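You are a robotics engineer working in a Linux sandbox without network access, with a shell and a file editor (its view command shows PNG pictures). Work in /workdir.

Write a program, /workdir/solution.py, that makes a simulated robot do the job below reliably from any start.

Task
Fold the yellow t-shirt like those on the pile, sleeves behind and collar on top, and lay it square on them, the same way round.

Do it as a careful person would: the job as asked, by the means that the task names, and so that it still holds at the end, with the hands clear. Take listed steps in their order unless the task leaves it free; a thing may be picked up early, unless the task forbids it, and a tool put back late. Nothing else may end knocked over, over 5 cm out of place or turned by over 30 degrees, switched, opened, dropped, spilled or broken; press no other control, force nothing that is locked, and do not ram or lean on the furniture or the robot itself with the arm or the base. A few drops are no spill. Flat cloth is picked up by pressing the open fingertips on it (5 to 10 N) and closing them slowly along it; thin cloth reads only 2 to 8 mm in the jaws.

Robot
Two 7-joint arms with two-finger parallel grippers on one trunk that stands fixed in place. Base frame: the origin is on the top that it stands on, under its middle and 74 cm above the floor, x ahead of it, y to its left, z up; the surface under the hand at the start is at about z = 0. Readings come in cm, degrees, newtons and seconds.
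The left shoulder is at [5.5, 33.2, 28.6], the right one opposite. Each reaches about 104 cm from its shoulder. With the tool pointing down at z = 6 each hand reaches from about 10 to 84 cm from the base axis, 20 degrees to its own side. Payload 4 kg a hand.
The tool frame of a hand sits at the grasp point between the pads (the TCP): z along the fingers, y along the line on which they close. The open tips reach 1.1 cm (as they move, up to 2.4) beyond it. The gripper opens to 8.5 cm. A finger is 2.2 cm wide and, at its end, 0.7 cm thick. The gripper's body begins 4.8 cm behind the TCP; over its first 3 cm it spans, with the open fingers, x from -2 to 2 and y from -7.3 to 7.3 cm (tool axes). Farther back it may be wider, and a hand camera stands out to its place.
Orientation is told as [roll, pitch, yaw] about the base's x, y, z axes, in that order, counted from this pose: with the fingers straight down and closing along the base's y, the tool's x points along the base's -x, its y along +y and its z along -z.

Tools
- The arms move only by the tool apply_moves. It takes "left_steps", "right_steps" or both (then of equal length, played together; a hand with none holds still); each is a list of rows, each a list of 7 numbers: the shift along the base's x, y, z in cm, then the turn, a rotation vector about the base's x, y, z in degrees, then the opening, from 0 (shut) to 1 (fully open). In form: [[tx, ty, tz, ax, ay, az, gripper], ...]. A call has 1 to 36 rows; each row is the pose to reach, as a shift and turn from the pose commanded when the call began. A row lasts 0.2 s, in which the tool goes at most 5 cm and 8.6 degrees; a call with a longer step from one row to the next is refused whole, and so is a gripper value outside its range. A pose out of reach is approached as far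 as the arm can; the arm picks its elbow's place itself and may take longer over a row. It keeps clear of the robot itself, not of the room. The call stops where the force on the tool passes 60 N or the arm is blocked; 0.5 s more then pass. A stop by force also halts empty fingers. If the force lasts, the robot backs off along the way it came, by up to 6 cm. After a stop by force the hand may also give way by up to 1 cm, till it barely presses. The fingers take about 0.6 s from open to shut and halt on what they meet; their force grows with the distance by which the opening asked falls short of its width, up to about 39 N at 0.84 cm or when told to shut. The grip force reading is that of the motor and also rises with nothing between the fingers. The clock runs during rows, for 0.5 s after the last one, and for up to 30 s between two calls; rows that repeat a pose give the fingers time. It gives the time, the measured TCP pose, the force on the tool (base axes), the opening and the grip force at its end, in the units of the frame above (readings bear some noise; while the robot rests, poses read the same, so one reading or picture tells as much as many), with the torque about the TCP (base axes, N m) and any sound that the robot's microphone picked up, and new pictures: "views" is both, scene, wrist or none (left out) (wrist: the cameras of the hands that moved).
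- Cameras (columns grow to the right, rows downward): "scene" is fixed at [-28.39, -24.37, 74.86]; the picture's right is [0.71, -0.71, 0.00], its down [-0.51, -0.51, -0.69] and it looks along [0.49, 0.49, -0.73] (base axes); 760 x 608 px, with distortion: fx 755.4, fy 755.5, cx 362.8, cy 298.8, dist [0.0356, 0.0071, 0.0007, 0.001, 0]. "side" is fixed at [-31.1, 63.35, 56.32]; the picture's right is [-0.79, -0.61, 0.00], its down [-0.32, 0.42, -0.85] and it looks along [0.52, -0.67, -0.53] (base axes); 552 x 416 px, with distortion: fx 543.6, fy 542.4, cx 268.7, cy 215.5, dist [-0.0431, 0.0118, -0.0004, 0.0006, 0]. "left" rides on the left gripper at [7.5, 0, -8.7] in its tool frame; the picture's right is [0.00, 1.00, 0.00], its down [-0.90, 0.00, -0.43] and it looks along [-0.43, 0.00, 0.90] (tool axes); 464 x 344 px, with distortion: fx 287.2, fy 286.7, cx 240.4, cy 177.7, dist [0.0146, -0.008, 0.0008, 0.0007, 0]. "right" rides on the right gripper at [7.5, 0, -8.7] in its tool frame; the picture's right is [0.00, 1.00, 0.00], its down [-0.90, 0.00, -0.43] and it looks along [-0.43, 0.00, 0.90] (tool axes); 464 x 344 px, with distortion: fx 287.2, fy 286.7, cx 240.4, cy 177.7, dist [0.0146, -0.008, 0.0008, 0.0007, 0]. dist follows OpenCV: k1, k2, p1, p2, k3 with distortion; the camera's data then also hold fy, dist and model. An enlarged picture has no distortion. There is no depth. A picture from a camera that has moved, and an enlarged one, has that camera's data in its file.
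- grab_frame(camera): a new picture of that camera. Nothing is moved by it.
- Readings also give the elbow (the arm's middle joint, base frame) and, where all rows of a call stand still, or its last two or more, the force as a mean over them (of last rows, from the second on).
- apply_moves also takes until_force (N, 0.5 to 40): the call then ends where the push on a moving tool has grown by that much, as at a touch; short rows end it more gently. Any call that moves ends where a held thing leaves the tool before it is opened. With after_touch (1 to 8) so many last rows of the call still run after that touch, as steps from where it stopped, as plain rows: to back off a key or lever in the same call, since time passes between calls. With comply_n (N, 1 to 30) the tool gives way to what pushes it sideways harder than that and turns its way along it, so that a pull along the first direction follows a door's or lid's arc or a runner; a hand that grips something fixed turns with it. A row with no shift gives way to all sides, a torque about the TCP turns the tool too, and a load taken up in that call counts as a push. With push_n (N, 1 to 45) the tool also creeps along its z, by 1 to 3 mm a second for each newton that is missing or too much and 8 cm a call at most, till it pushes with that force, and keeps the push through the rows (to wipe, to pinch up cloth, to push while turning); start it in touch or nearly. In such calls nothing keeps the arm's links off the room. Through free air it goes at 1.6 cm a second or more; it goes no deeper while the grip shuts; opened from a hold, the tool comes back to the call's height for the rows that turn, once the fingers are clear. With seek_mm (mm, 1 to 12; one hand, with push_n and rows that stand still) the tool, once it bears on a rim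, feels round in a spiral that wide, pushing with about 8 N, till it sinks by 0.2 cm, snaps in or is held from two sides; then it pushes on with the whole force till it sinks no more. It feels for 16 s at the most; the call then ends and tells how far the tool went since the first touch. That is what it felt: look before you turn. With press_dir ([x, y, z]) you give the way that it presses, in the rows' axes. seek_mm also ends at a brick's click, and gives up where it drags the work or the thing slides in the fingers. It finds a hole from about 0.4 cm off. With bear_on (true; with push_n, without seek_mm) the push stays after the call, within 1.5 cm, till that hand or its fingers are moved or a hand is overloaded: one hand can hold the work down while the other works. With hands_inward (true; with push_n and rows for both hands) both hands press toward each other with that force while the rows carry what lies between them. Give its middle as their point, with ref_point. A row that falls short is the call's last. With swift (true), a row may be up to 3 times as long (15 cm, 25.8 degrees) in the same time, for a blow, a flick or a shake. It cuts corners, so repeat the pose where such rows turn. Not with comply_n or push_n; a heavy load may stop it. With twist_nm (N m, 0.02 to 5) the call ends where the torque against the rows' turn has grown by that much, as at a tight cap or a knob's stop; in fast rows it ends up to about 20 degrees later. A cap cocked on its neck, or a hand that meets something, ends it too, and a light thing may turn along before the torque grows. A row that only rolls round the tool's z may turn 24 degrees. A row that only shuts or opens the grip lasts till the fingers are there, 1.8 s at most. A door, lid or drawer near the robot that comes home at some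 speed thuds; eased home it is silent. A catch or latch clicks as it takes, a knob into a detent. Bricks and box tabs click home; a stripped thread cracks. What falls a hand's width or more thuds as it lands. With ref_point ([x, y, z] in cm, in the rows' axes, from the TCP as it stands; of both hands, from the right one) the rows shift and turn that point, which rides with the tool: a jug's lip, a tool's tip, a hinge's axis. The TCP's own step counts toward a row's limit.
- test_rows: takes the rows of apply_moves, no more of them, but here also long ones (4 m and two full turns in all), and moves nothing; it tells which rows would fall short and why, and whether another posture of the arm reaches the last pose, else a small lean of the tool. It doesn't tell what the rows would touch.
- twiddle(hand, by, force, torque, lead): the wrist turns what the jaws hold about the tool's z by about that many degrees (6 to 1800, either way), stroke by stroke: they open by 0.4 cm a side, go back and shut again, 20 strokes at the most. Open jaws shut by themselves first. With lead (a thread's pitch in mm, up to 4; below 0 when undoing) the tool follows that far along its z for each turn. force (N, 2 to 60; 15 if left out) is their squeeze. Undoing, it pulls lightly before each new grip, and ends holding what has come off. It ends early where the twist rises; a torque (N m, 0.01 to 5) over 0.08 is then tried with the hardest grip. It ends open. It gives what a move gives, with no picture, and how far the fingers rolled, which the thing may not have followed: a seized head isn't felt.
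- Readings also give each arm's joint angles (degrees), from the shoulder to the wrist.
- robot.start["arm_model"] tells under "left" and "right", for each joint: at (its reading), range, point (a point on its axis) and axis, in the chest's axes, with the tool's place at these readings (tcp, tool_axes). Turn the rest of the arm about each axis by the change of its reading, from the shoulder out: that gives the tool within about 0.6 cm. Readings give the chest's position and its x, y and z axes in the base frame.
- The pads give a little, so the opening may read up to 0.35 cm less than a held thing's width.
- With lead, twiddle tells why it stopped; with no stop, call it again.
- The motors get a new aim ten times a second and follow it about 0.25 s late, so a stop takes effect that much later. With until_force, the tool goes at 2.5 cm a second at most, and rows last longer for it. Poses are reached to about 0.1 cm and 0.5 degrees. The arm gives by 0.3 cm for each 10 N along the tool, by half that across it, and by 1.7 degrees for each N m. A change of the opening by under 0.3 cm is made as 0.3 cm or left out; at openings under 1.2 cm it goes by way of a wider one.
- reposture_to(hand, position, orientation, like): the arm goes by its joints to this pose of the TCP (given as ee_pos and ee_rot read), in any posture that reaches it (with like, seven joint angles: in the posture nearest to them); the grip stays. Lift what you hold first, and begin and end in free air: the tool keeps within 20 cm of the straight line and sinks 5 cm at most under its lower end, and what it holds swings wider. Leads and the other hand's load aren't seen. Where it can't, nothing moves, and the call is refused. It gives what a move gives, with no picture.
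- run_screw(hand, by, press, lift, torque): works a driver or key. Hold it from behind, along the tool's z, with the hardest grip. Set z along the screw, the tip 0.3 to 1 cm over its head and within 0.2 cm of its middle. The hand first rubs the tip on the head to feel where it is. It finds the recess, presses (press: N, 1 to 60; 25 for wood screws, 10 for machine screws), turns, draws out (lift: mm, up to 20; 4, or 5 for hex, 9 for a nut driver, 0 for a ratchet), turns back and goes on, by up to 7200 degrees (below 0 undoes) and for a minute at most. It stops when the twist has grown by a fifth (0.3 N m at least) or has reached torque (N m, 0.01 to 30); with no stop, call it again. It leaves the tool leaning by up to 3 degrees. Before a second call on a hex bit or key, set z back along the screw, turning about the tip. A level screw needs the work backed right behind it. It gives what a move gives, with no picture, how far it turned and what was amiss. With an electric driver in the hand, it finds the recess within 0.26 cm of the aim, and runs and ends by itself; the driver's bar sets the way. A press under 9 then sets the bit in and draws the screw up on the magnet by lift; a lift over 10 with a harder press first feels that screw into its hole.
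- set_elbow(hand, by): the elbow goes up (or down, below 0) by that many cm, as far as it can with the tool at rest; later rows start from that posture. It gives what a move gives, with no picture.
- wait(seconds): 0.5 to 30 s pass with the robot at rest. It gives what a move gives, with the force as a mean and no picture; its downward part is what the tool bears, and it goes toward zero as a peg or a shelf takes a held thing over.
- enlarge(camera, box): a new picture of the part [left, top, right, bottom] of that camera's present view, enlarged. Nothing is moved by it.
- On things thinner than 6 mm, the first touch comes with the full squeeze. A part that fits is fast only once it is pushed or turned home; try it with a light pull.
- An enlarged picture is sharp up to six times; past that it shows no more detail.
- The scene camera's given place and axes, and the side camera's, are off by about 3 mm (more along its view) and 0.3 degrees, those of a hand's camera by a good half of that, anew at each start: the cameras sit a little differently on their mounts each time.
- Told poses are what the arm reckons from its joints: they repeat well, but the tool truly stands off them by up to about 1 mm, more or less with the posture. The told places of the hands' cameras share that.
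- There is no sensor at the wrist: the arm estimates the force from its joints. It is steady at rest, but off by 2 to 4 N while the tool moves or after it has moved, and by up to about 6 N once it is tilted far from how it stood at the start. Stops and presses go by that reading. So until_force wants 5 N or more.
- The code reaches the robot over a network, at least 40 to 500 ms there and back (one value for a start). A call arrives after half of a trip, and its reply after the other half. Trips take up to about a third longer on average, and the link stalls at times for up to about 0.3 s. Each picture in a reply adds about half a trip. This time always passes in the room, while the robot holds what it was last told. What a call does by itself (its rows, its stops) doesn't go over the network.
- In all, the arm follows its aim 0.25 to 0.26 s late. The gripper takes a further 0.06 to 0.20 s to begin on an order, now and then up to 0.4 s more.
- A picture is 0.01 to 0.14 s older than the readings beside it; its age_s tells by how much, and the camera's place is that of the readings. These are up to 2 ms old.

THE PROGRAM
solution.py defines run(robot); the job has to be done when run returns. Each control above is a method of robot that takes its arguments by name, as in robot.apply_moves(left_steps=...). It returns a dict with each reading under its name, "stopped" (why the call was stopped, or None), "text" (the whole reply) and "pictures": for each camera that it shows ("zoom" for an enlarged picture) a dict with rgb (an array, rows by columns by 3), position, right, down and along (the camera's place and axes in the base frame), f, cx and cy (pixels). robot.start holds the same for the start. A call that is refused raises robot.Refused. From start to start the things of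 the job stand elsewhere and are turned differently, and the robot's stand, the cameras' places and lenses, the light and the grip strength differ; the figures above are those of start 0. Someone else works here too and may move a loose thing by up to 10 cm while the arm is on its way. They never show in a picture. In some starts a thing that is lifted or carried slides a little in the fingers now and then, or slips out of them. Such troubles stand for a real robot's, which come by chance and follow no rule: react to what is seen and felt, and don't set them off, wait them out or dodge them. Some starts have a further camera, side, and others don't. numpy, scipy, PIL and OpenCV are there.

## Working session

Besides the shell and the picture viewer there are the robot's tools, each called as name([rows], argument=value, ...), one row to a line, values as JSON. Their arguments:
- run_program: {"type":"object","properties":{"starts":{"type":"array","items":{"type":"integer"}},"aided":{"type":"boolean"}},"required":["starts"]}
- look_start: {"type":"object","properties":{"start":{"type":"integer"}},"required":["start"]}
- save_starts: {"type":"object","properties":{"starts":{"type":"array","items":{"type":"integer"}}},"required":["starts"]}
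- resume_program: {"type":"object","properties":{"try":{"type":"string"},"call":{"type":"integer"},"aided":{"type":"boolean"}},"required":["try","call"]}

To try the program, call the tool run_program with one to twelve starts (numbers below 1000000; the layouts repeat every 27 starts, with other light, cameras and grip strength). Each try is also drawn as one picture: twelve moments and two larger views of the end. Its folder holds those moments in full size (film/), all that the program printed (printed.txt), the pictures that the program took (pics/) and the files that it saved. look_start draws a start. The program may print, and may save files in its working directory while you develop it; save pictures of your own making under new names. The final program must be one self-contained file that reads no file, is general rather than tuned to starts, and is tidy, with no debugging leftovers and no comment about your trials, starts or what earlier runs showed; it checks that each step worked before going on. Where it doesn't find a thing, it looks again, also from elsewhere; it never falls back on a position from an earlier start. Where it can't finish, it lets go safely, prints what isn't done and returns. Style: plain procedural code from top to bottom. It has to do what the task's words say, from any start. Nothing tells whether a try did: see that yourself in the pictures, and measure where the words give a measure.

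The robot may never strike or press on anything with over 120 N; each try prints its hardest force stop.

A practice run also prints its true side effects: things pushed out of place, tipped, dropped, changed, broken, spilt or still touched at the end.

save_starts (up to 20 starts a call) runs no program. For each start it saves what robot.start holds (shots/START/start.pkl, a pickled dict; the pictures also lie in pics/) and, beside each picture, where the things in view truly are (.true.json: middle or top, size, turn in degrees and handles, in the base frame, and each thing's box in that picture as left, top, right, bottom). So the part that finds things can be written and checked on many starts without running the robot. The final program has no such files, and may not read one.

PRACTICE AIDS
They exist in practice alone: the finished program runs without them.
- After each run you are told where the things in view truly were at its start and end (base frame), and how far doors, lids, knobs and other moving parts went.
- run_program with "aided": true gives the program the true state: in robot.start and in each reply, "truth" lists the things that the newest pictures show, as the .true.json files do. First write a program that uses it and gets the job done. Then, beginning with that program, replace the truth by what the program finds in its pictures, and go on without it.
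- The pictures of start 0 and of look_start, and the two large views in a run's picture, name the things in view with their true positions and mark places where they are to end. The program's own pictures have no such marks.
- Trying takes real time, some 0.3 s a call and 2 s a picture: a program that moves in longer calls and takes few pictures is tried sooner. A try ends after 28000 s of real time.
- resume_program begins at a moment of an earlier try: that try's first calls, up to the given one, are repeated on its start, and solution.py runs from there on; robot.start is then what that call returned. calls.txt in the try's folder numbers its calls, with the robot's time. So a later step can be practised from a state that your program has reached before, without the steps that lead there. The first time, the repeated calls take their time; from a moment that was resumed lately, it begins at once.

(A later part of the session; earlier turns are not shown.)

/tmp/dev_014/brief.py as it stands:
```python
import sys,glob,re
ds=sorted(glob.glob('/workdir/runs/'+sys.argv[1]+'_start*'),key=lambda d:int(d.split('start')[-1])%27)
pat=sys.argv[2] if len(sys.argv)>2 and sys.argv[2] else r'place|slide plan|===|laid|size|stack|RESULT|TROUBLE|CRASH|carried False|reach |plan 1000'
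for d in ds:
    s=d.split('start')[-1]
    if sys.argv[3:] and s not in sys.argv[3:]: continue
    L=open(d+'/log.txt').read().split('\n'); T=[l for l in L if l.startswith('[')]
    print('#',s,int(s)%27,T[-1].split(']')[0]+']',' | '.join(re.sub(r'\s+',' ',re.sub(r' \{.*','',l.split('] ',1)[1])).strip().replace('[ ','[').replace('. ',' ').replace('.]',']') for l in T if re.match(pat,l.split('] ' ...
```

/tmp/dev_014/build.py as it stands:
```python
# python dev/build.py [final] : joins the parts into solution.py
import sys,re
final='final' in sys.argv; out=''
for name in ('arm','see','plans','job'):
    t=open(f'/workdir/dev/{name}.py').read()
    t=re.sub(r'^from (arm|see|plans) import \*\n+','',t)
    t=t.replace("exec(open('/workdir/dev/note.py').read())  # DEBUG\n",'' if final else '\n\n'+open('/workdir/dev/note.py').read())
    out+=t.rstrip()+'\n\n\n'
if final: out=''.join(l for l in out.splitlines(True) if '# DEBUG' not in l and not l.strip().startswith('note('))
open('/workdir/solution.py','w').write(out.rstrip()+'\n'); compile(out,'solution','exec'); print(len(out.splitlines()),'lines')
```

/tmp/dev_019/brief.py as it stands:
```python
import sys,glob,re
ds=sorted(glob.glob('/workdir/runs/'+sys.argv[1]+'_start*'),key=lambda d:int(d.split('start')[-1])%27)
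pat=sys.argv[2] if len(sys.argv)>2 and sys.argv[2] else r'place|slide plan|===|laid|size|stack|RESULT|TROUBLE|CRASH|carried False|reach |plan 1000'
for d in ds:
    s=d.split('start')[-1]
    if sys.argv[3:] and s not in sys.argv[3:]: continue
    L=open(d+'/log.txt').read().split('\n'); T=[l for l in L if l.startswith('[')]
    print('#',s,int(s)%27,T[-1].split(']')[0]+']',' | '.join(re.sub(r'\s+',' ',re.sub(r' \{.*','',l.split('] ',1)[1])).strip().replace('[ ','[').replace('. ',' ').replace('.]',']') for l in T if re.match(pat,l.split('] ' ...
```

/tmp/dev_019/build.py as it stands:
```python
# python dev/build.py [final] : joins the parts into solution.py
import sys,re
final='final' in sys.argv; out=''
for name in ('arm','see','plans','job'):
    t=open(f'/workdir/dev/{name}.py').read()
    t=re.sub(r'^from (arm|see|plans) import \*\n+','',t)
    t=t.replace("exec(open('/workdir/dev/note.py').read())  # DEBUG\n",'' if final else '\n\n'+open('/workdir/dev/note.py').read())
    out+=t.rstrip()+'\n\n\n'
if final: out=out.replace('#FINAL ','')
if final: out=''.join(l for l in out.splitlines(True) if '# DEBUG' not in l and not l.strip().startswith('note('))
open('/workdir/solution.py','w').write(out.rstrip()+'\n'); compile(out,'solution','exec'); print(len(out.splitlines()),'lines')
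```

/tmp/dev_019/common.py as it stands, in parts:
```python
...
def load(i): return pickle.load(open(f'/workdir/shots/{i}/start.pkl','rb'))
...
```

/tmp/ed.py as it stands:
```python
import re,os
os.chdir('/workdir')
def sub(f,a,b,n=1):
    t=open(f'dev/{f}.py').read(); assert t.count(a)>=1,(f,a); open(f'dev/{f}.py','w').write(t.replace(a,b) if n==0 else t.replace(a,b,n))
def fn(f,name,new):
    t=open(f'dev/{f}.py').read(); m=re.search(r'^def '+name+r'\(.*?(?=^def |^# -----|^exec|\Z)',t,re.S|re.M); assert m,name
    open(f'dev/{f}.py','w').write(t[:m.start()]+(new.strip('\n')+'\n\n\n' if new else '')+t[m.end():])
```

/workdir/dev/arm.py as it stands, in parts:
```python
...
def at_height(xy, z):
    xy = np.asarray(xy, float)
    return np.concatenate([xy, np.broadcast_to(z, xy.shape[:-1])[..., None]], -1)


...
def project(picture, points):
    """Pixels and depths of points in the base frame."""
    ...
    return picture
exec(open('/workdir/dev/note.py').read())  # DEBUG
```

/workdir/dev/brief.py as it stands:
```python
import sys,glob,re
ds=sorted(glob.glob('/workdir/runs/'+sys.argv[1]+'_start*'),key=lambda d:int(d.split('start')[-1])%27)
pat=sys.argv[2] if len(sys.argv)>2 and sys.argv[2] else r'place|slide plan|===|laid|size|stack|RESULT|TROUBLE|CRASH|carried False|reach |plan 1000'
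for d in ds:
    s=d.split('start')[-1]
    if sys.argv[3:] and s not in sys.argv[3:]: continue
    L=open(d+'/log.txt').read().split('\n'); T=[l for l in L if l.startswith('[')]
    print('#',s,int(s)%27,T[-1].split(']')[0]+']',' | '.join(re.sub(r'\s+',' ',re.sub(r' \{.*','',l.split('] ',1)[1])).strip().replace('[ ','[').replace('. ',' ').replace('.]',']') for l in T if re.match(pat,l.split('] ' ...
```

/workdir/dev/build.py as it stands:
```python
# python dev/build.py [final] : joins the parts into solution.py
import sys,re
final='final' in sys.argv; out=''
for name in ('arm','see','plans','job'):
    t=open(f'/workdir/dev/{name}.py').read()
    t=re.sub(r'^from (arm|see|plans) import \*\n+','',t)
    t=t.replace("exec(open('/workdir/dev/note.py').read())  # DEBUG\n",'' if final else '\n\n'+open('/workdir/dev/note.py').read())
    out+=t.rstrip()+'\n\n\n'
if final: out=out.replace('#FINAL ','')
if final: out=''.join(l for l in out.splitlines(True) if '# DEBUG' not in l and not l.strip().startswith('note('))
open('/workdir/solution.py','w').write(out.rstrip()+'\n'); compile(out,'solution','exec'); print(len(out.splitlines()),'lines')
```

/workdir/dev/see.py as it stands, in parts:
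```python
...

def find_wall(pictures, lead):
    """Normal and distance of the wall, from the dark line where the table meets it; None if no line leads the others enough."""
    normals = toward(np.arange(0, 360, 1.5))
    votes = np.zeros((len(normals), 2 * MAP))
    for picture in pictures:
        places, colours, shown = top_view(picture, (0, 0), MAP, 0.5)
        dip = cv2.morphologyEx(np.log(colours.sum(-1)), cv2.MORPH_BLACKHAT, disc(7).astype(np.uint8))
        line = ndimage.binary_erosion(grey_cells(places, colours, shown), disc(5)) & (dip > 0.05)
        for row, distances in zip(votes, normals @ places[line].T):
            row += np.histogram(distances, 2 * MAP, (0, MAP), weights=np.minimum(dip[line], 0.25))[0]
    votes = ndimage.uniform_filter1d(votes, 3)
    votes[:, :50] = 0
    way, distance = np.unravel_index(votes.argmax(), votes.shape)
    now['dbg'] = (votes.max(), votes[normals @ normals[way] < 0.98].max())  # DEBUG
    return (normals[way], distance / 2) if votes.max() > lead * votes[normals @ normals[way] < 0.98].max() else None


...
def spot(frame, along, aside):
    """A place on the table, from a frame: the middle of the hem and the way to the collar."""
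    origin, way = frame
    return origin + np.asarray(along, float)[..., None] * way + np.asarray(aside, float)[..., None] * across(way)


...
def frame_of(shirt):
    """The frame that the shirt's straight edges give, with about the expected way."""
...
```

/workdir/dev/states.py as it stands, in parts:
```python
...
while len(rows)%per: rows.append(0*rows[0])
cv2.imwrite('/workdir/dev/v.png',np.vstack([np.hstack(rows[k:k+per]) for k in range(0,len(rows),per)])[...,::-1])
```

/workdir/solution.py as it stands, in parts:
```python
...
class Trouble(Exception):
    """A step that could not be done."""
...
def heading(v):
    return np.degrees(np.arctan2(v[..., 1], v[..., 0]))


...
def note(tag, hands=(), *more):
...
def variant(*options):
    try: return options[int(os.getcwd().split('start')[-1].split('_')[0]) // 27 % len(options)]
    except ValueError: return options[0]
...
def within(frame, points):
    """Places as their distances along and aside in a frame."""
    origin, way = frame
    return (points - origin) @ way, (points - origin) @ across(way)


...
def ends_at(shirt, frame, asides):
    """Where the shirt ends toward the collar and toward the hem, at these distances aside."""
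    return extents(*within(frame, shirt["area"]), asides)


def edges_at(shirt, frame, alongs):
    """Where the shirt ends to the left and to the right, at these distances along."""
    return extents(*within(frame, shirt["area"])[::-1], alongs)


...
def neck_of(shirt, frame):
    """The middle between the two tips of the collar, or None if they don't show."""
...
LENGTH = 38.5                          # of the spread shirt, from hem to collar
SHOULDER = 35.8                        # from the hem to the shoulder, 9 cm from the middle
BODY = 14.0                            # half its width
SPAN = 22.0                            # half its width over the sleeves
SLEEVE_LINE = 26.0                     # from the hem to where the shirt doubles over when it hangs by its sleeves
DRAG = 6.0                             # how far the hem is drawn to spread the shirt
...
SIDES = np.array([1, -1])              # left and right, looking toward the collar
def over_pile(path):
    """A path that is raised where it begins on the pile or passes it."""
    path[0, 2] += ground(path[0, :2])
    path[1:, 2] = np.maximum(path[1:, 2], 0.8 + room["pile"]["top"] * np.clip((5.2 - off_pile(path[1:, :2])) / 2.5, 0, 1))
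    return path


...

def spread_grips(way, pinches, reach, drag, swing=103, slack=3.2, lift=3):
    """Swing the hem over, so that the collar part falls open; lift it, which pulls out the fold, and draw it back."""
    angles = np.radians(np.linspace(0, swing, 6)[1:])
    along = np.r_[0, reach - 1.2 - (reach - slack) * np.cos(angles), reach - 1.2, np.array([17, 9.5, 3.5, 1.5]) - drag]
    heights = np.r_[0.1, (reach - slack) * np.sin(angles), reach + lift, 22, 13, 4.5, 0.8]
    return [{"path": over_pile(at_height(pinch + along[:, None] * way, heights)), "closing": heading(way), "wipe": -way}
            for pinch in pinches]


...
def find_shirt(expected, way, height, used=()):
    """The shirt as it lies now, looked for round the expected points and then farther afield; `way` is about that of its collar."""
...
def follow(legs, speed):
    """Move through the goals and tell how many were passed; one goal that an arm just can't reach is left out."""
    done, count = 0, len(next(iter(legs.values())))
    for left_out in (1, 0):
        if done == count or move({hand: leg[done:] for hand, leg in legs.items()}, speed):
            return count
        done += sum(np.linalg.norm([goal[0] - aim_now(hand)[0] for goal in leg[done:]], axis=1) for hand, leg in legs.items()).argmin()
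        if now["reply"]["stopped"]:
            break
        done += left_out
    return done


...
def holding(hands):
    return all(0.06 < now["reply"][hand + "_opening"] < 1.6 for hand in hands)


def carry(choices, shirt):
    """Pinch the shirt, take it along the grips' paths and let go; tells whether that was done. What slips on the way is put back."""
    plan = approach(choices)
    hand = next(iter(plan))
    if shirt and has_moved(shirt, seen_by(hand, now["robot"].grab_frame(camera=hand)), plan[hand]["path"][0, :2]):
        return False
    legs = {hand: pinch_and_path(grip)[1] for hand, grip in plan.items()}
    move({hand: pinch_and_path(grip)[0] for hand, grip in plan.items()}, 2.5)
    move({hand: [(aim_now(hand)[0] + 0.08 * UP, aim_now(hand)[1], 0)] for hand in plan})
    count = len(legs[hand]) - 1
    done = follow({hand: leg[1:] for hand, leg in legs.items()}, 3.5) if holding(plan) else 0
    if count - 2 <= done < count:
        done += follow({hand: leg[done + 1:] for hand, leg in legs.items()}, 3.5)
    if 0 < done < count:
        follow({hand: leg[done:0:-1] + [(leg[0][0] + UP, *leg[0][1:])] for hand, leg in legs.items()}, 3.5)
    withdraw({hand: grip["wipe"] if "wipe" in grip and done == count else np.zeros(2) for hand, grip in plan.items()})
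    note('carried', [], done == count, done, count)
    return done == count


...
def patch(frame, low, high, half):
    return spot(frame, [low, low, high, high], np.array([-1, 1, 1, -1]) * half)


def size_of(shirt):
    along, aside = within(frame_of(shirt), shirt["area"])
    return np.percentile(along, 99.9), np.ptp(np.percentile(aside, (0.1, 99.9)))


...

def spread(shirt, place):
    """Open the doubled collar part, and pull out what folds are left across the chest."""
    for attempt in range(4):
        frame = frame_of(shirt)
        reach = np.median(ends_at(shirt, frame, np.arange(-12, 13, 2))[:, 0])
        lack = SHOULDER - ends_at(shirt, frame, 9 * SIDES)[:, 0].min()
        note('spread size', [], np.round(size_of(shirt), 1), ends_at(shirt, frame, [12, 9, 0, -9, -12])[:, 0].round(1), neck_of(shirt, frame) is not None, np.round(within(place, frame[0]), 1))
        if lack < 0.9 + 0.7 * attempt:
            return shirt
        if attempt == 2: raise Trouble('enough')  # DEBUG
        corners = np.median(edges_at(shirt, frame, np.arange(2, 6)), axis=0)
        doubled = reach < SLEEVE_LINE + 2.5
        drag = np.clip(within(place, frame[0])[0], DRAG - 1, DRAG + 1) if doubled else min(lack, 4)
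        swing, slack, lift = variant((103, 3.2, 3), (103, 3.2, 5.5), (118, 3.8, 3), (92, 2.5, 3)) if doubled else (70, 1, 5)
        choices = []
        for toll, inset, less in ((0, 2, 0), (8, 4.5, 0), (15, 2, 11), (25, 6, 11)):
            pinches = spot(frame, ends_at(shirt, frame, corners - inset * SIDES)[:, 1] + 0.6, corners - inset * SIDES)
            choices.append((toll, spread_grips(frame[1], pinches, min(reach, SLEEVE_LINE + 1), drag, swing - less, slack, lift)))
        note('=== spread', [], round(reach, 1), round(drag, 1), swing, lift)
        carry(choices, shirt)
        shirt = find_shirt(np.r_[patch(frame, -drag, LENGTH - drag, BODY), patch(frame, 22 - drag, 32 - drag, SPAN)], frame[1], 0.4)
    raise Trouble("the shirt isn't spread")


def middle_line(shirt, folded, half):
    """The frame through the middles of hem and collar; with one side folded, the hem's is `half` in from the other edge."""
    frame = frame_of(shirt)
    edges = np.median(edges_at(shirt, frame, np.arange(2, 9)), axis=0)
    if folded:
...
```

```bash
cd /workdir; cat > /tmp/q2.py <<'E'
import sys,re,glob,pickle; sys.path.insert(0,'/workdir/dev')
from see import *
rows=[]
for s in sys.argv[2:]:
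    s,k=s.split(':'); d=glob.glob(f'/workdir/runs/{sys.argv[1]}_start{s}')[0]
    tag,sh,rm,Y,more=pickle.load(open(d+f'/state{int(k):02d}.pkl','rb')); fr=frame_of(sh); g=np.arange(41,18,-0.065); t=np.arange(25,-25,-0.065)
    pl=spot(fr,g[:,None]+0*t,t[None]+0*g[:,None]); v=cv2.remap(sh['pictures'][0]['rgb'],project(sh['pictures'][0],at_height(pl,0.5))[0].astype(np.float32),None,cv2.INTER_CUBIC).astype(float)
    v=np.clip(v*(225/np.percentile(v.max(2),95)),0,255).astype(np.uint8); cv2.putText(v,s+':'+k,(3,14),0,0.5,(255,0,0),1); rows.append(v)
if len(rows)%2: rows.append(0*rows[0])
cv2.imwrite('/workdir/dev/v.png',np.vstack([np.hstack(rows[k:k+2]) for k in range(0,len(rows),2)])[...,::-1])
E
python /tmp/q2.py 020 378:4 447:4 418:4 442:4 468:4 478:4 383:4 435:4; grep -A14 '=== spread' runs/020_start412/log.txt | head -40 | cut -c1-200
```

```text
[553s t=226.8] === spread 25.9 7.0 92 3 
[553s t=226.8] plan 2.0 {'right': ([42.5, -0.5, 0.1], [0.0, 0.0, -1.0], 0), 'left': ([42.2, 23.9, 0.1], [0.0, 0.0, -1.0], 0)} 
[556s t=230.4] hop left [14, 25, 0, 116, 0, 39, 75] 
[560s t=233.6] hop right [51, 18, 0, 90, 0, 72, -90] 
[565s t=236.5] hop right [42, 36, 0, 94, 0, 50, -131] 
[565s t=236.5] test every row is in reach 
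[567s t=236.5] moved? 0.0 0.0 244.88000000000005 
[574s t=238.7] move True 
     right [42.56, -0.48, 2.55] [0.2, -0.1, 91.0] F [0.5, -1.5, 3.6] open 3.12 [42, 45, 2, 97, -2, 38, -128]
     left [42.16, 23.83, 2.58] [-0.1, 0.0, 90.9] F [1.3, 2.1, 5.6] open 3.12 [14, 36, 0, 121, 1, 23, 74]
     own [[42.5, 26.0, 0.4], [42.7, -2.6, 0.3], [20.1, -10.5, 0.6], [19.5, 32.5, 0.6]] neck [25.6, 10.2, 0.6] open 0.7 top 3.0
[587s t=240.0] move True 
     right [42.5, -0.41, 2.63] [0.3, -0.2, 91.0] F [-1.8, -1.5, 4.2] open 0.16 [42, 45, 2, 97, -2, 38, -128]
     left [42.16, 23.8, 2.65] [-0.1, 0.0, 90.9] F [-1.8, -0.3, 6.1] open 0.23 [14, 36, 0, 120, 1, 23, 74]
     own [[43.0, 26.2, 1.1], [43.5, -1.9, 1.0], [20.0, -10.6, 0.4], [19.7, 32.3, 0.5]] neck [26.9, 10.3, 0.6] open 0.68 top 2.9
--
[688s t=259.0] === spread 34.8 2.2 70 5 
[689s t=259.0] plan 38.9 {'right': ([52.3, 0.1, 0.1], [0.28, -0.41, -0.87], 30), 'left': ([52.3, 22.5, 0.1], [0.28, -0.41, -0.87], 30)} 
[692s t=262.2] hop left [-19, 14, -1, 124, 0, 42, 90] 
[705s t=272.2] hop left [-28, 35, -32, 119, -28, 17, -95] 
[707s t=275.3] hop right [71, 12, 7, 97, 21, 60, -73] 
[709s t=278.3] hop right [58, 52, 14, 71, 20, 67, -114] 
[710s t=278.3] test every row is in reach 
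[711s t=278.3] moved? 0.0 0.0 152.76000000000002 
[716s t=280.5] move True 
     right [51.68, 1.0, 2.78] [-0.1, 29.9, 124.4] F [-0.6, -0.6, 4.7] open 3.12 [58, 59, 14, 73, 20, 59, -118]
     left [51.72, 23.41, 2.71] [0.0, -30.2, -55.4] F [1.4, 0.5, 3.6] open 3.16 [-30, 49, -35, 121, -30, 2, -86]
     own [[52.9, 24.6, 0.2], [52.4, -2.0, 0.5], [22.7, -10.5, 1.2], [24.0, 30.1, 1.0]] neck [18.4, 8.7, 0.4] open 0.9 top 3.0
[768s t=286.2] move True 
     right [51.67, 1.0, 2.83] [-0.1, 29.9, 124.4] F [0.3, -0.9, 3.9] open 0.16 [58, 59, 14, 73, 20, 59, -118]
     left [51.7, 23.44, 2.76] [0.1, -30.4, -55.2] F [-0.3, -0.7, 6.6] open 0.44 [-30, 49, -36, 121, -30, 1, -86]
```

View /workdir/dev/v.png

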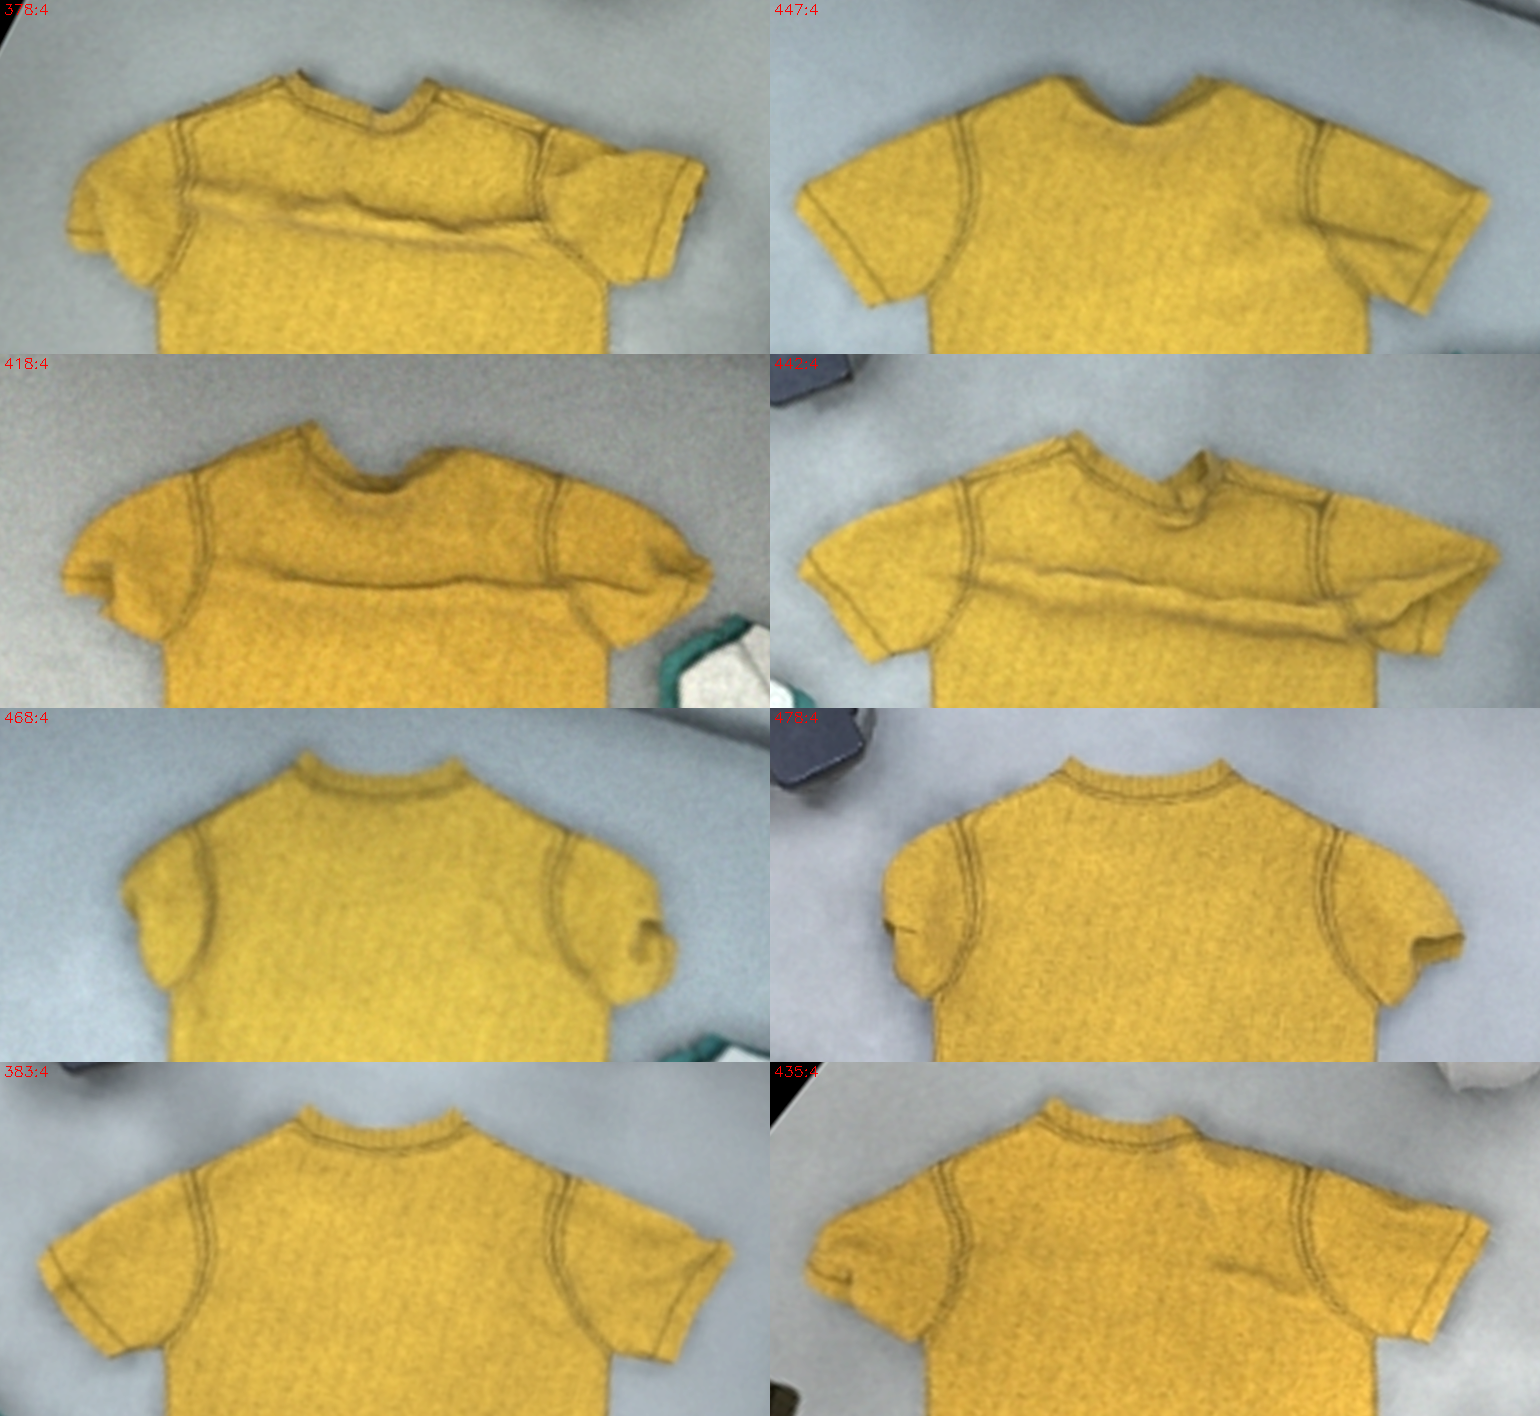

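```bash
cd /workdir; python - <<'E'
import sys; sys.path.insert(0,'/tmp')
from ed import *
fn('plans','spread_grips','''
def spread_grips(way, pinches, reach, drag, swing=118, lift=3, back=22):
    """Swing the hem over, so that the collar part falls open; lift it, which pulls out the fold, and draw it back."""
    angles = np.radians(np.linspace(0, swing, 6)[1:])
    along = np.r_[0, reach - 1.2 - (reach - 3.8) * np.cos(angles), reach - 1.2, np.array([17 + (back - 22) * 0.4, 9.5, 3.5, 1.5]) - drag]
    heights = np.r_[0.1, (reach - 3.8) * np.sin(angles), reach + lift, back, 13, 4.5, 0.8]
    return [{"path": over_pile(at_height(pinch + along[:, None] * way, heights)), "closing": heading(way), "wipe": -way}
            for pinch in pinches]


def pull_grips(way, pinches, length):
    """Draw the shoulders away from the hem, to take out a pleat across the chest."""
    return [{"path": over_pile(at_height(pinch + np.array([0, 0.5, length, length + 1])[:, None] * way, [0.1, 2.5, 2.8, 0.8])),
             "closing": heading(way), "wipe": 1.5 * way, "fussy": 8} for pinch in pinches]
''')
fn('job','spread','''
def spread(shirt, place):
    """Open the doubled collar part, and pull out a pleat that is left across the chest."""
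    for attempt in range(4):
        frame = frame_of(shirt)
        reach = np.median(ends_at(shirt, frame, np.arange(-12, 13, 2))[:, 0])
        lack = SHOULDER - ends_at(shirt, frame, 9 * SIDES)[:, 0].mean()
        note('spread size', [], np.round(size_of(shirt), 1), ends_at(shirt, frame, [12, 9, 0, -9, -12])[:, 0].round(1), neck_of(shirt, frame) is not None, np.round(within(place, frame[0]), 1))
        if lack < 0.3 + 0.7 * attempt:
            return shirt
        if attempt == 2: raise Trouble('enough')  # DEBUG
        choices, drag, speed = [], 0, 3.5
        if reach < SLEEVE_LINE + 2.5:
            corners = np.median(edges_at(shirt, frame, np.arange(2, 6)), axis=0)
            drag = np.clip(within(place, frame[0])[0], DRAG - 1, DRAG + 1)
            swing, lift, back, speed = variant((118, 4, 22, 3.5), (118, 2, reach + 1, 3.5), (132, 3, 24, 3.5), (118, 3, 24, 10))
            for toll, inset, less in ((0, 2, 0), (8, 4.5, 0), (15, 2, 14), (25, 6, 14)):
                pinches = spot(frame, ends_at(shirt, frame, corners - inset * SIDES)[:, 1] + 0.6, corners - inset * SIDES)
                choices.append((toll, spread_grips(frame[1], pinches, min(reach, SLEEVE_LINE + 1), drag, swing - less, lift, back)))
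            note('=== spread', [], round(reach, 1), round(drag, 1), swing, lift, round(back), speed)
        else:
            for toll, aside in ((0, 9), (6, 12), (6, 7)):
                choices.append((toll, pull_grips(frame[1], spot(frame, ends_at(shirt, frame, aside * SIDES)[:, 0] - 0.8, aside * SIDES), lack + 1.5)))
            note('=== pull', [], round(lack, 1))
        carry(choices, shirt, speed)
        shirt = find_shirt(np.r_[patch(frame, -drag, LENGTH - drag, BODY), patch(frame, 22 - drag, 32 - drag, SPAN)], frame[1], 0.4)
    raise Trouble("the shirt isn't spread")
''')
sub('job','def carry(choices, shirt):','def carry(choices, shirt, speed=3.5):')
sub('job','for hand, leg in legs.items()}, 3.5) if holding(plan)','for hand, leg in legs.items()}, speed) if holding(plan)')
sub('job','for hand, leg in legs.items()}, speed):\n            return count','for hand, leg in legs.items()}, speed, swift=speed > 5):\n            return count')
E
python dev/build.py; grep -n 'swift' solution.py
```

```text
1489 lines
1197:        if done == count or move({hand: leg[done:] for hand, leg in legs.items()}, speed, swift=speed > 5):
```

run_program(starts=[500,506,511,529,517,518,557,553,547,588,582,577], aided=true)

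```text
start 500: the program ran to its end; ended at 365 s after 146 calls; force stops 0; side effects: none; picture: runs/021_start500/film.png
truly, at the start (base frame, cm): yellow t-shirt middle [-11.8, 12.6, 2.3], its own corners (two of the hem, then the upper outer ends) [[-17.7, 5.7, 0.2], [-8.5, 5.2, 1.5], [-2.0, 9.0, 1.1], [-20.7, 18.6, 0.1]], the middle of its top edge [-1.2, 16.4, 1.4], 24% lying open; folded white t-shirt middle [24.1, -3.2, 3.0], turned -33.0 degrees; folded teal t-shirt middle [23.7, -2.3, 1.0], turned -36.0 degrees
truly, at the end (base frame, cm): yellow t-shirt middle [-23.0, 21.5, 0.6], its own corners (two of the hem, then the upper outer ends) [[-27.4, -0.2, 0.2], [-44.4, 14.3, 0.2], [-32.3, 37.3, 0.5], [-2.3, 15.7, 1.7]], the middle of its top edge [-12.4, 35.2, 0.2], 88% lying open
Not done: enough

start 506: the program ran to its end; ended at 153 s after 58 calls; force stops 0; side effects: none; picture: runs/021_start506/film.png
truly, at the start (base frame, cm): yellow t-shirt middle [6.8, -14.3, 2.3], its own corners (two of the hem, then the upper outer ends) [[2.3, -22.2, 0.2], [11.4, -20.9, 1.5], [17.0, -16.0, 1.1], [-3.1, -10.1, 0.1]], the middle of its top edge [16.4, -8.5, 1.4], 24% lying open; folded white t-shirt middle [43.9, -24.0, 3.0], turned -65.0 degrees; folded teal t-shirt middle [44.0, -23.6, 1.0], turned -68.0 degrees
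truly, at the end (base frame, cm): yellow t-shirt middle [26.8, 3.0, 0.8], its own corners (two of the hem, then the upper outer ends) [[33.2, -18.1, 0.1], [10.3, -4.6, 0.2], [10.7, 20.4, 1.8], [48.1, -1.8, 0.6]], the middle of its top edge [25.7, 3.4, 0.6], 67% lying open; folded white t-shirt middle [43.9, -24.0, 3.0], turned -65.0 degrees; folded teal t-shirt middle [44.0, -23.6, 1.0], turned -68.0 degrees
Not done: the hands can't reach

start 511: the program ran to its end; ended at 242 s after 84 calls; force stops 0; side effects: none; picture: runs/021_start511/film.png
truly, at the start (base frame, cm): yellow t-shirt middle [14.9, 12.3, 2.3], its own corners (two of the hem, then the upper outer ends) [[5.9, 11.0, 0.2], [12.5, 4.6, 1.5], [19.8, 3.1, 1.1], [12.2, 22.7, 0.1]], the middle of its top edge [25.4, 8.2, 1.4], 24% lying open; folded white t-shirt middle [30.9, -21.8, 3.0], turned -51.0 degrees; folded teal t-shirt middle [30.8, -21.6, 1.0], turned -54.0 degrees
truly, at the end (base frame, cm): yellow t-shirt middle [28.3, 8.4, 0.3], its own corners (two of the hem, then the upper outer ends) [[49.2, 20.3, 0.5], [45.6, -8.2, 0.8], [16.6, -11.7, 0.3], [22.0, 31.3, 1.0]], the middle of its top edge [10.9, 10.5, 0.2], 97% lying open; folded teal t-shirt middle [30.8, -21.7, 1.0], turned -54.0 degrees; folded white t-shirt middle [30.9, -21.8, 3.0], turned -51.0 degrees
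Not done: enough

start 529: the program ran to its end; ended at 95 s after 33 calls; force stops 0; side effects: none; picture: runs/021_start529/film.png
truly, at the start (base frame, cm): yellow t-shirt middle [-17.2, 12.2, 2.3], its own corners (two of the hem, then the upper outer ends) [[-22.3, 4.6, 0.2], [-13.1, 5.2, 1.5], [-7.1, 9.7, 1.1], [-26.7, 17.1, 0.1]], the middle of its top edge [-7.1, 17.2, 1.4], 24% lying open; folded white t-shirt middle [25.9, -2.5, 3.0], turned -36.0 degrees; folded teal t-shirt middle [25.5, -1.6, 1.0], turned -39.0 degrees
truly, at the end (base frame, cm): yellow t-shirt middle [-17.2, 12.2, 2.3], its own corners (two of the hem, then the upper outer ends) [[-22.3, 4.6, 0.2], [-13.1, 5.2, 1.5], [-7.1, 9.7, 1.1], [-26.7, 17.1, 0.1]], the middle of its top edge [-7.1, 17.2, 1.4], 24% lying open
Not done: the pile doesn't show

start 517: the program ran to its end; ended at 279 s after 92 calls; force stops 0; side effects: none; picture: runs/021_start517/film.png
truly, at the start (base frame, cm): yellow t-shirt middle [10.9, -12.7, 2.3], its own corners (two of the hem, then the upper outer ends) [[5.4, -20.0, 0.2], [14.5, -19.9, 1.5], [20.8, -15.8, 1.1], [1.7, -7.2, 0.1]], the middle of its top edge [21.2, -8.3, 1.4], 24% lying open; folded white t-shirt middle [43.1, -23.8, 3.0], turned -11.0 degrees; folded teal t-shirt middle [42.8, -23.5, 1.0], turned -13.0 degrees
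truly, at the end (base frame, cm): yellow t-shirt middle [27.7, 4.7, 0.4], its own corners (two of the hem, then the upper outer ends) [[32.2, -19.5, 0.3], [7.5, -7.2, 1.2], [16.3, 17.3, 0.1], [50.8, 5.4, 1.0]], the middle of its top edge [33.9, 20.5, 0.2], 92% lying open; folded white t-shirt middle [43.1, -23.8, 3.0], turned -11.0 degrees; folded teal t-shirt middle [42.8, -23.5, 1.0], turned -13.0 degrees
Not done: enough

start 518: the program ran to its end; ended at 223 s after 83 calls; force stops 0; side effects: none; picture: runs/021_start518/film.png
truly, at the start (base frame, cm): yellow t-shirt middle [13.5, 16.2, 2.3], its own corners (two of the hem, then the upper outer ends) [[4.6, 14.3, 0.2], [11.5, 8.3, 1.5], [18.9, 7.3, 1.1], [10.0, 26.3, 0.1]], the middle of its top edge [24.2, 12.7, 1.4], 24% lying open; folded white t-shirt middle [29.8, -20.4, 3.0], turned -63.0 degrees; folded teal t-shirt middle [29.9, -19.5, 1.0], turned -66.0 degrees
truly, at the end (base frame, cm): yellow t-shirt middle [29.7, 12.8, 0.4], its own corners (two of the hem, then the upper outer ends) [[51.3, 22.5, 0.2], [45.6, -5.6, 0.3], [15.5, -5.9, 0.8], [24.0, 35.8, 0.8]], the middle of its top edge [14.5, 14.6, 0.2], 93% lying open
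Not done: enough

start 557: the program ran to its end; ended at 284 s after 107 calls; force stops 0; side effects: none; picture: runs/021_start557/film.png
truly, at the start (base frame, cm): yellow t-shirt middle [-13.0, 10.9, 2.3], its own corners (two of the hem, then the upper outer ends) [[-18.3, 3.5, 0.2], [-9.1, 3.8, 1.5], [-3.0, 8.1, 1.1], [-22.4, 16.1, 0.1]], the middle of its top edge [-2.8, 15.6, 1.4], 24% lying open; folded white t-shirt middle [25.2, -3.1, 3.0], turned -42.0 degrees; folded teal t-shirt middle [25.2, -2.3, 1.0], turned -44.0 degrees
truly, at the end (base frame, cm): yellow t-shirt middle [-23.6, 20.1, 0.4], its own corners (two of the hem, then the upper outer ends) [[-20.9, -2.0, 1.0], [-45.0, 11.1, 1.0], [-37.3, 40.1, 1.6], [-8.5, 19.5, 0.1]], the middle of its top edge [-15.0, 33.9, 0.2], 92% lying open
Not done: enough

start 553: the program ran to its end; ended at 251 s after 91 calls; force stops 0; side effects: none; picture: runs/021_start553/film.png
truly, at the start (base frame, cm): yellow t-shirt middle [9.5, -13.9, 2.3], its own corners (two of the hem, then the upper outer ends) [[4.9, -21.7, 0.2], [13.9, -20.6, 1.5], [19.7, -15.9, 1.1], [-0.3, -9.5, 0.1]], the middle of its top edge [19.3, -8.4, 1.4], 24% lying open; folded white t-shirt middle [47.4, -24.7, 3.0], turned -39.0 degrees; folded teal t-shirt middle [47.2, -23.8, 1.0], turned -41.0 degrees
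truly, at the end (base frame, cm): yellow t-shirt middle [31.9, -0.2, 0.5], its own corners (two of the hem, then the upper outer ends) [[31.5, -24.6, 0.3], [9.2, -7.4, 0.2], [22.4, 14.7, 0.5], [54.7, -5.5, 1.0]], the middle of its top edge [41.0, 12.6, 0.2], 92% lying open; folded white t-shirt middle [47.4, -24.7, 3.0], turned -39.0 degrees; folded teal t-shirt middle [47.2, -23.8, 1.0], turned -41.0 degrees
Not done: enough

start 547: the program ran to its end; ended at 219 s after 79 calls; force stops 0; side effects: none; picture: runs/021_start547/film.png
truly, at the start (base frame, cm): yellow t-shirt middle [13.1, 14.3, 2.3], its own corners (two of the hem, then the upper outer ends) [[4.1, 13.2, 0.2], [10.5, 6.7, 1.5], [17.9, 5.1, 1.1], [10.5, 24.7, 0.1]], the middle of its top edge [23.5, 10.0, 1.4], 24% lying open; folded white t-shirt middle [28.7, -22.3, 3.0], turned -103.0 degrees; folded teal t-shirt middle [29.1, -21.9, 1.0], turned -106.0 degrees
truly, at the end (base frame, cm): yellow t-shirt middle [28.6, 11.4, 0.5], its own corners (two of the hem, then the upper outer ends) [[49.0, 24.7, 0.2], [48.1, -1.0, 0.2], [21.5, -7.1, 0.1], [20.5, 32.7, 0.4]], the middle of its top edge [11.5, 10.9, 0.2], 92% lying open
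Not done: enough

start 588: the program ran to its end; ended at 358 s after 137 calls; force stops 0; side effects: none; picture: runs/021_start588/film.png
truly, at the start (base frame, cm): yellow t-shirt middle [-13.1, 13.0, 2.3], its own corners (two of the hem, then the upper outer ends) [[-18.8, 5.9, 0.2], [-9.6, 5.7, 1.5], [-3.3, 9.6, 1.1], [-22.2, 18.7, 0.1]], the middle of its top edge [-2.7, 17.1, 1.4], 24% lying open; folded white t-shirt middle [22.0, -4.0, 3.0], turned -68.0 degrees; folded teal t-shirt middle [22.0, -3.6, 1.0], turned -70.0 degrees
truly, at the end (base frame, cm): yellow t-shirt middle [-21.0, 24.1, 0.4], its own corners (two of the hem, then the upper outer ends) [[-21.3, -0.5, 0.6], [-44.0, 16.7, 0.8], [-32.7, 44.4, 0.8], [0.3, 20.1, 0.1]], the middle of its top edge [-11.2, 37.6, 0.2], 94% lying open
Not done: enough

start 582: the program ran to its end; ended at 298 s after 112 calls; force stops 0; side effects: none; picture: runs/021_start582/film.png
truly, at the start (base frame, cm): yellow t-shirt middle [4.6, -13.9, 2.3], its own corners (two of the hem, then the upper outer ends) [[0.4, -22.0, 0.2], [9.4, -20.4, 1.5], [14.9, -15.3, 1.1], [-5.4, -10.0, 0.1]], the middle of its top edge [14.1, -7.9, 1.4], 24% lying open; folded white t-shirt middle [43.3, -24.2, 3.0], turned -24.0 degrees; folded teal t-shirt middle [42.8, -23.3, 1.0], turned -27.0 degrees
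truly, at the end (base frame, cm): yellow t-shirt middle [27.8, 0.1, 0.3], its own corners (two of the hem, then the upper outer ends) [[31.0, -23.7, 0.9], [6.0, -10.2, 1.0], [13.1, 19.5, 0.1], [51.7, -1.9, 0.9]], the middle of its top edge [35.8, 15.7, 0.2], 97% lying open; folded white t-shirt middle [43.3, -24.2, 3.0], turned -24.0 degrees; folded teal t-shirt middle [42.8, -23.3, 1.0], turned -27.0 degrees
Not done: enough

start 577: the program ran to its end; ended at 235 s after 95 calls; force stops 0; side effects: none; picture: runs/021_start577/film.png
truly, at the start (base frame, cm): yellow t-shirt middle [12.3, 15.6, 2.3], its own corners (two of the hem, then the upper outer ends) [[3.3, 14.3, 0.2], [9.9, 7.9, 1.5], [17.3, 6.5, 1.1], [9.5, 26.0, 0.1]], the middle of its top edge [22.8, 11.6, 1.4], 24% lying open; folded white t-shirt middle [28.9, -18.3, 3.0], turned -101.0 degrees; folded teal t-shirt middle [29.4, -17.9, 1.0], turned -104.0 degrees
truly, at the end (base frame, cm): yellow t-shirt middle [28.5, 15.4, 0.3], its own corners (two of the hem, then the upper outer ends) [[52.5, 21.1, 0.6], [40.2, -3.9, 1.1], [10.8, -1.1, 0.7], [27.7, 39.1, 1.0]], the middle of its top edge [12.3, 21.7, 0.2], 98% lying open
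Not done: enough
```

```bash
cd /workdir; python dev/brief.py 021 'laid|spread size|=== spread|=== pull|TROUBLE|CRASH|carried False' | cut -c1-560; python dev/states.py 021 '-3:' 56 280 2
```

```text
# 517 4 [691s t=278.8] laid 25.1 42.9 print 0.28 | spread size [25.1 42.9] [24.2 24.7 24.9 24.7 24.3] False [8.9 -0.6] | === spread 24.8 7.0 118 3 24 10 | spread size [35.7 37.7] [32.6 34.5 35.3 33.5 31.7] True [3.1 -1.3] | === pull 1.8 | spread size [36.9 37.1] [34.7 36 36.4 35.1 33.9] True [5.9 -1.3] | TROUBLE enough
# 518 5 [521s t=223.1] laid 26.1 44.3 print 0.0 | spread size [26.1 44.3] [25.4 25.5 25.1 24.8 24.5] False [7.8 -1.8] | === spread 25.1 7.0 118 3 24 10 | spread size [37.3 42.9] [35 36.4 35.1 33.8 33.5] False [1 -2.4] | TROUBLE enough
# 547 7 [481s t=218.9] laid 26.0 43.8 print 0.16000000000000003 | spread size [26 43.8] [25.5 25.7 25.8 26.1 26 ] False [7.9 1.7] | === spread 25.8 7.0 118 4 22 3.5 | spread size [37 40] [34.5 35.8 36.4 34.9 33.7] True [1.9 1.5] | TROUBLE enough
# 577 10 [541s t=235.0] laid 27.1 44.0 print 0.08000000000000002 | spread size [27.1 44 ] [26.2 26 25.8 26 26 ] False [5.6 -1.3] | === spread 25.9 5.6 118 2 27 3.5 | spread size [36.2 43.5] [33.6 34.9 35.7 33.6 32.2] True [-0.8 -1.3] | === pull 1.6 | spread size [37.9 43.3] [35.3 36.1 37.3 35.4 33.7] True [2.3 -1.2] | TROUBLE enough
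# 553 13 [639s t=251.4] laid 25.0 44.1 print 0.4800000000000001 | spread size [25 44.1] [24.5 25 24.8 25.1 24.9] False [7.7 0.4] | === spread 25.0 7.0 118 4 22 3.5 | spread size [35.6 38.8] [34 35.3 33.6 33.6 32.3] True [1.2 0.5] | === pull 1.3 | spread size [36.8 38.6] [34.5 36 35.4 35 33.9] True [4.7 0.2] | TROUBLE enough
# 500 14 [650s t=364.8] carried False 0 6 | laid 20.0 21.7 print 0.24000000000000005 | laid 26.9 41.2 print 0.4000000000000001 | spread size [26.9 41.2] [26.3 26.6 26.6 26.4 26.1] False [7.5 -1.6] | === spread 26.5 7.0 132 3 24 3.5 | spread size [37 38.2] [34.3 36 36.5 34.2 32.9] True [1.5 0.5] | TROUBLE enough
# 582 15 [679s t=297.5] laid 26.5 43.7 print 0.04000000000000001 | spread size [26.5 43.7] [26.4 26.3 26 26.2 26 ] False [5.5 -2.3] | === spread 26.1 5.5 118 2 27 3.5 | spread size [34.8 43.3] [31.8 33.3 34.2 32.4 31 ] True [0.2 -1.8] | === pull 3.0 | spread size [37.7 43.3] [35 35.8 37.3 35.8 34.8] True [3.5 -1.2] | TROUBLE enough
# 529 16 [110s t=94.8] TROUBLE the pile doesn't show
# 557 17 [587s t=283.6] laid 26.9 42.8 print 0.12000000000000002 | spread size [26.9 42.8] [25.3 25.3 24.8 24.7 24.6] False [6.7 -2.8] | === spread 24.8 6.7 118 4 22 3.5 | spread size [36.3 40.3] [34.2 35.4 35.5 34.7 33.6] True [0.2 -3.8] | TROUBLE enough
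# 506 20 [354s t=152.7] laid 26.0 44.2 print 0.16000000000000003 | spread size [26 44.2] [25.3 25.5 25.4 25.5 25.1] False [7.5 -1.6] | === spread 25.4 7.0 132 3 24 3.5 | TROUBLE the hands can't reach
# 588 21 [684s t=358.2] laid 26.1 41.8 print 0.0 | spread size [26.1 41.8] [25.5 25.9 26.2 26.2 26 ] False [8.1 -1.1] | === spread 26.1 7.0 118 2 27 3.5 | spread size [34.8 41.7] [33.1 34.3 34.1 32.3 30.6] True [0.6 -0.6] | === pull 2.5 | spread size [37.6 42.2] [35.3 36.9 36.5 34.8 33.2] True [4.2 -1 ] | TROUBLE enough
# 511 25 [518s t=241.8] laid 26.1 43.7 print 0.16000000000000003 | spread size [26.1 43.7] [25.7 25.9 25.9 26 25.9] False [7.2 0.1] | === spread 25.9 7.0 132 3 24 3.5 | spread size [38.1 43.5] [35.3 36.6 37.5 35.7 34.3] True [-0.2 0.8] | TROUBLE enough
```

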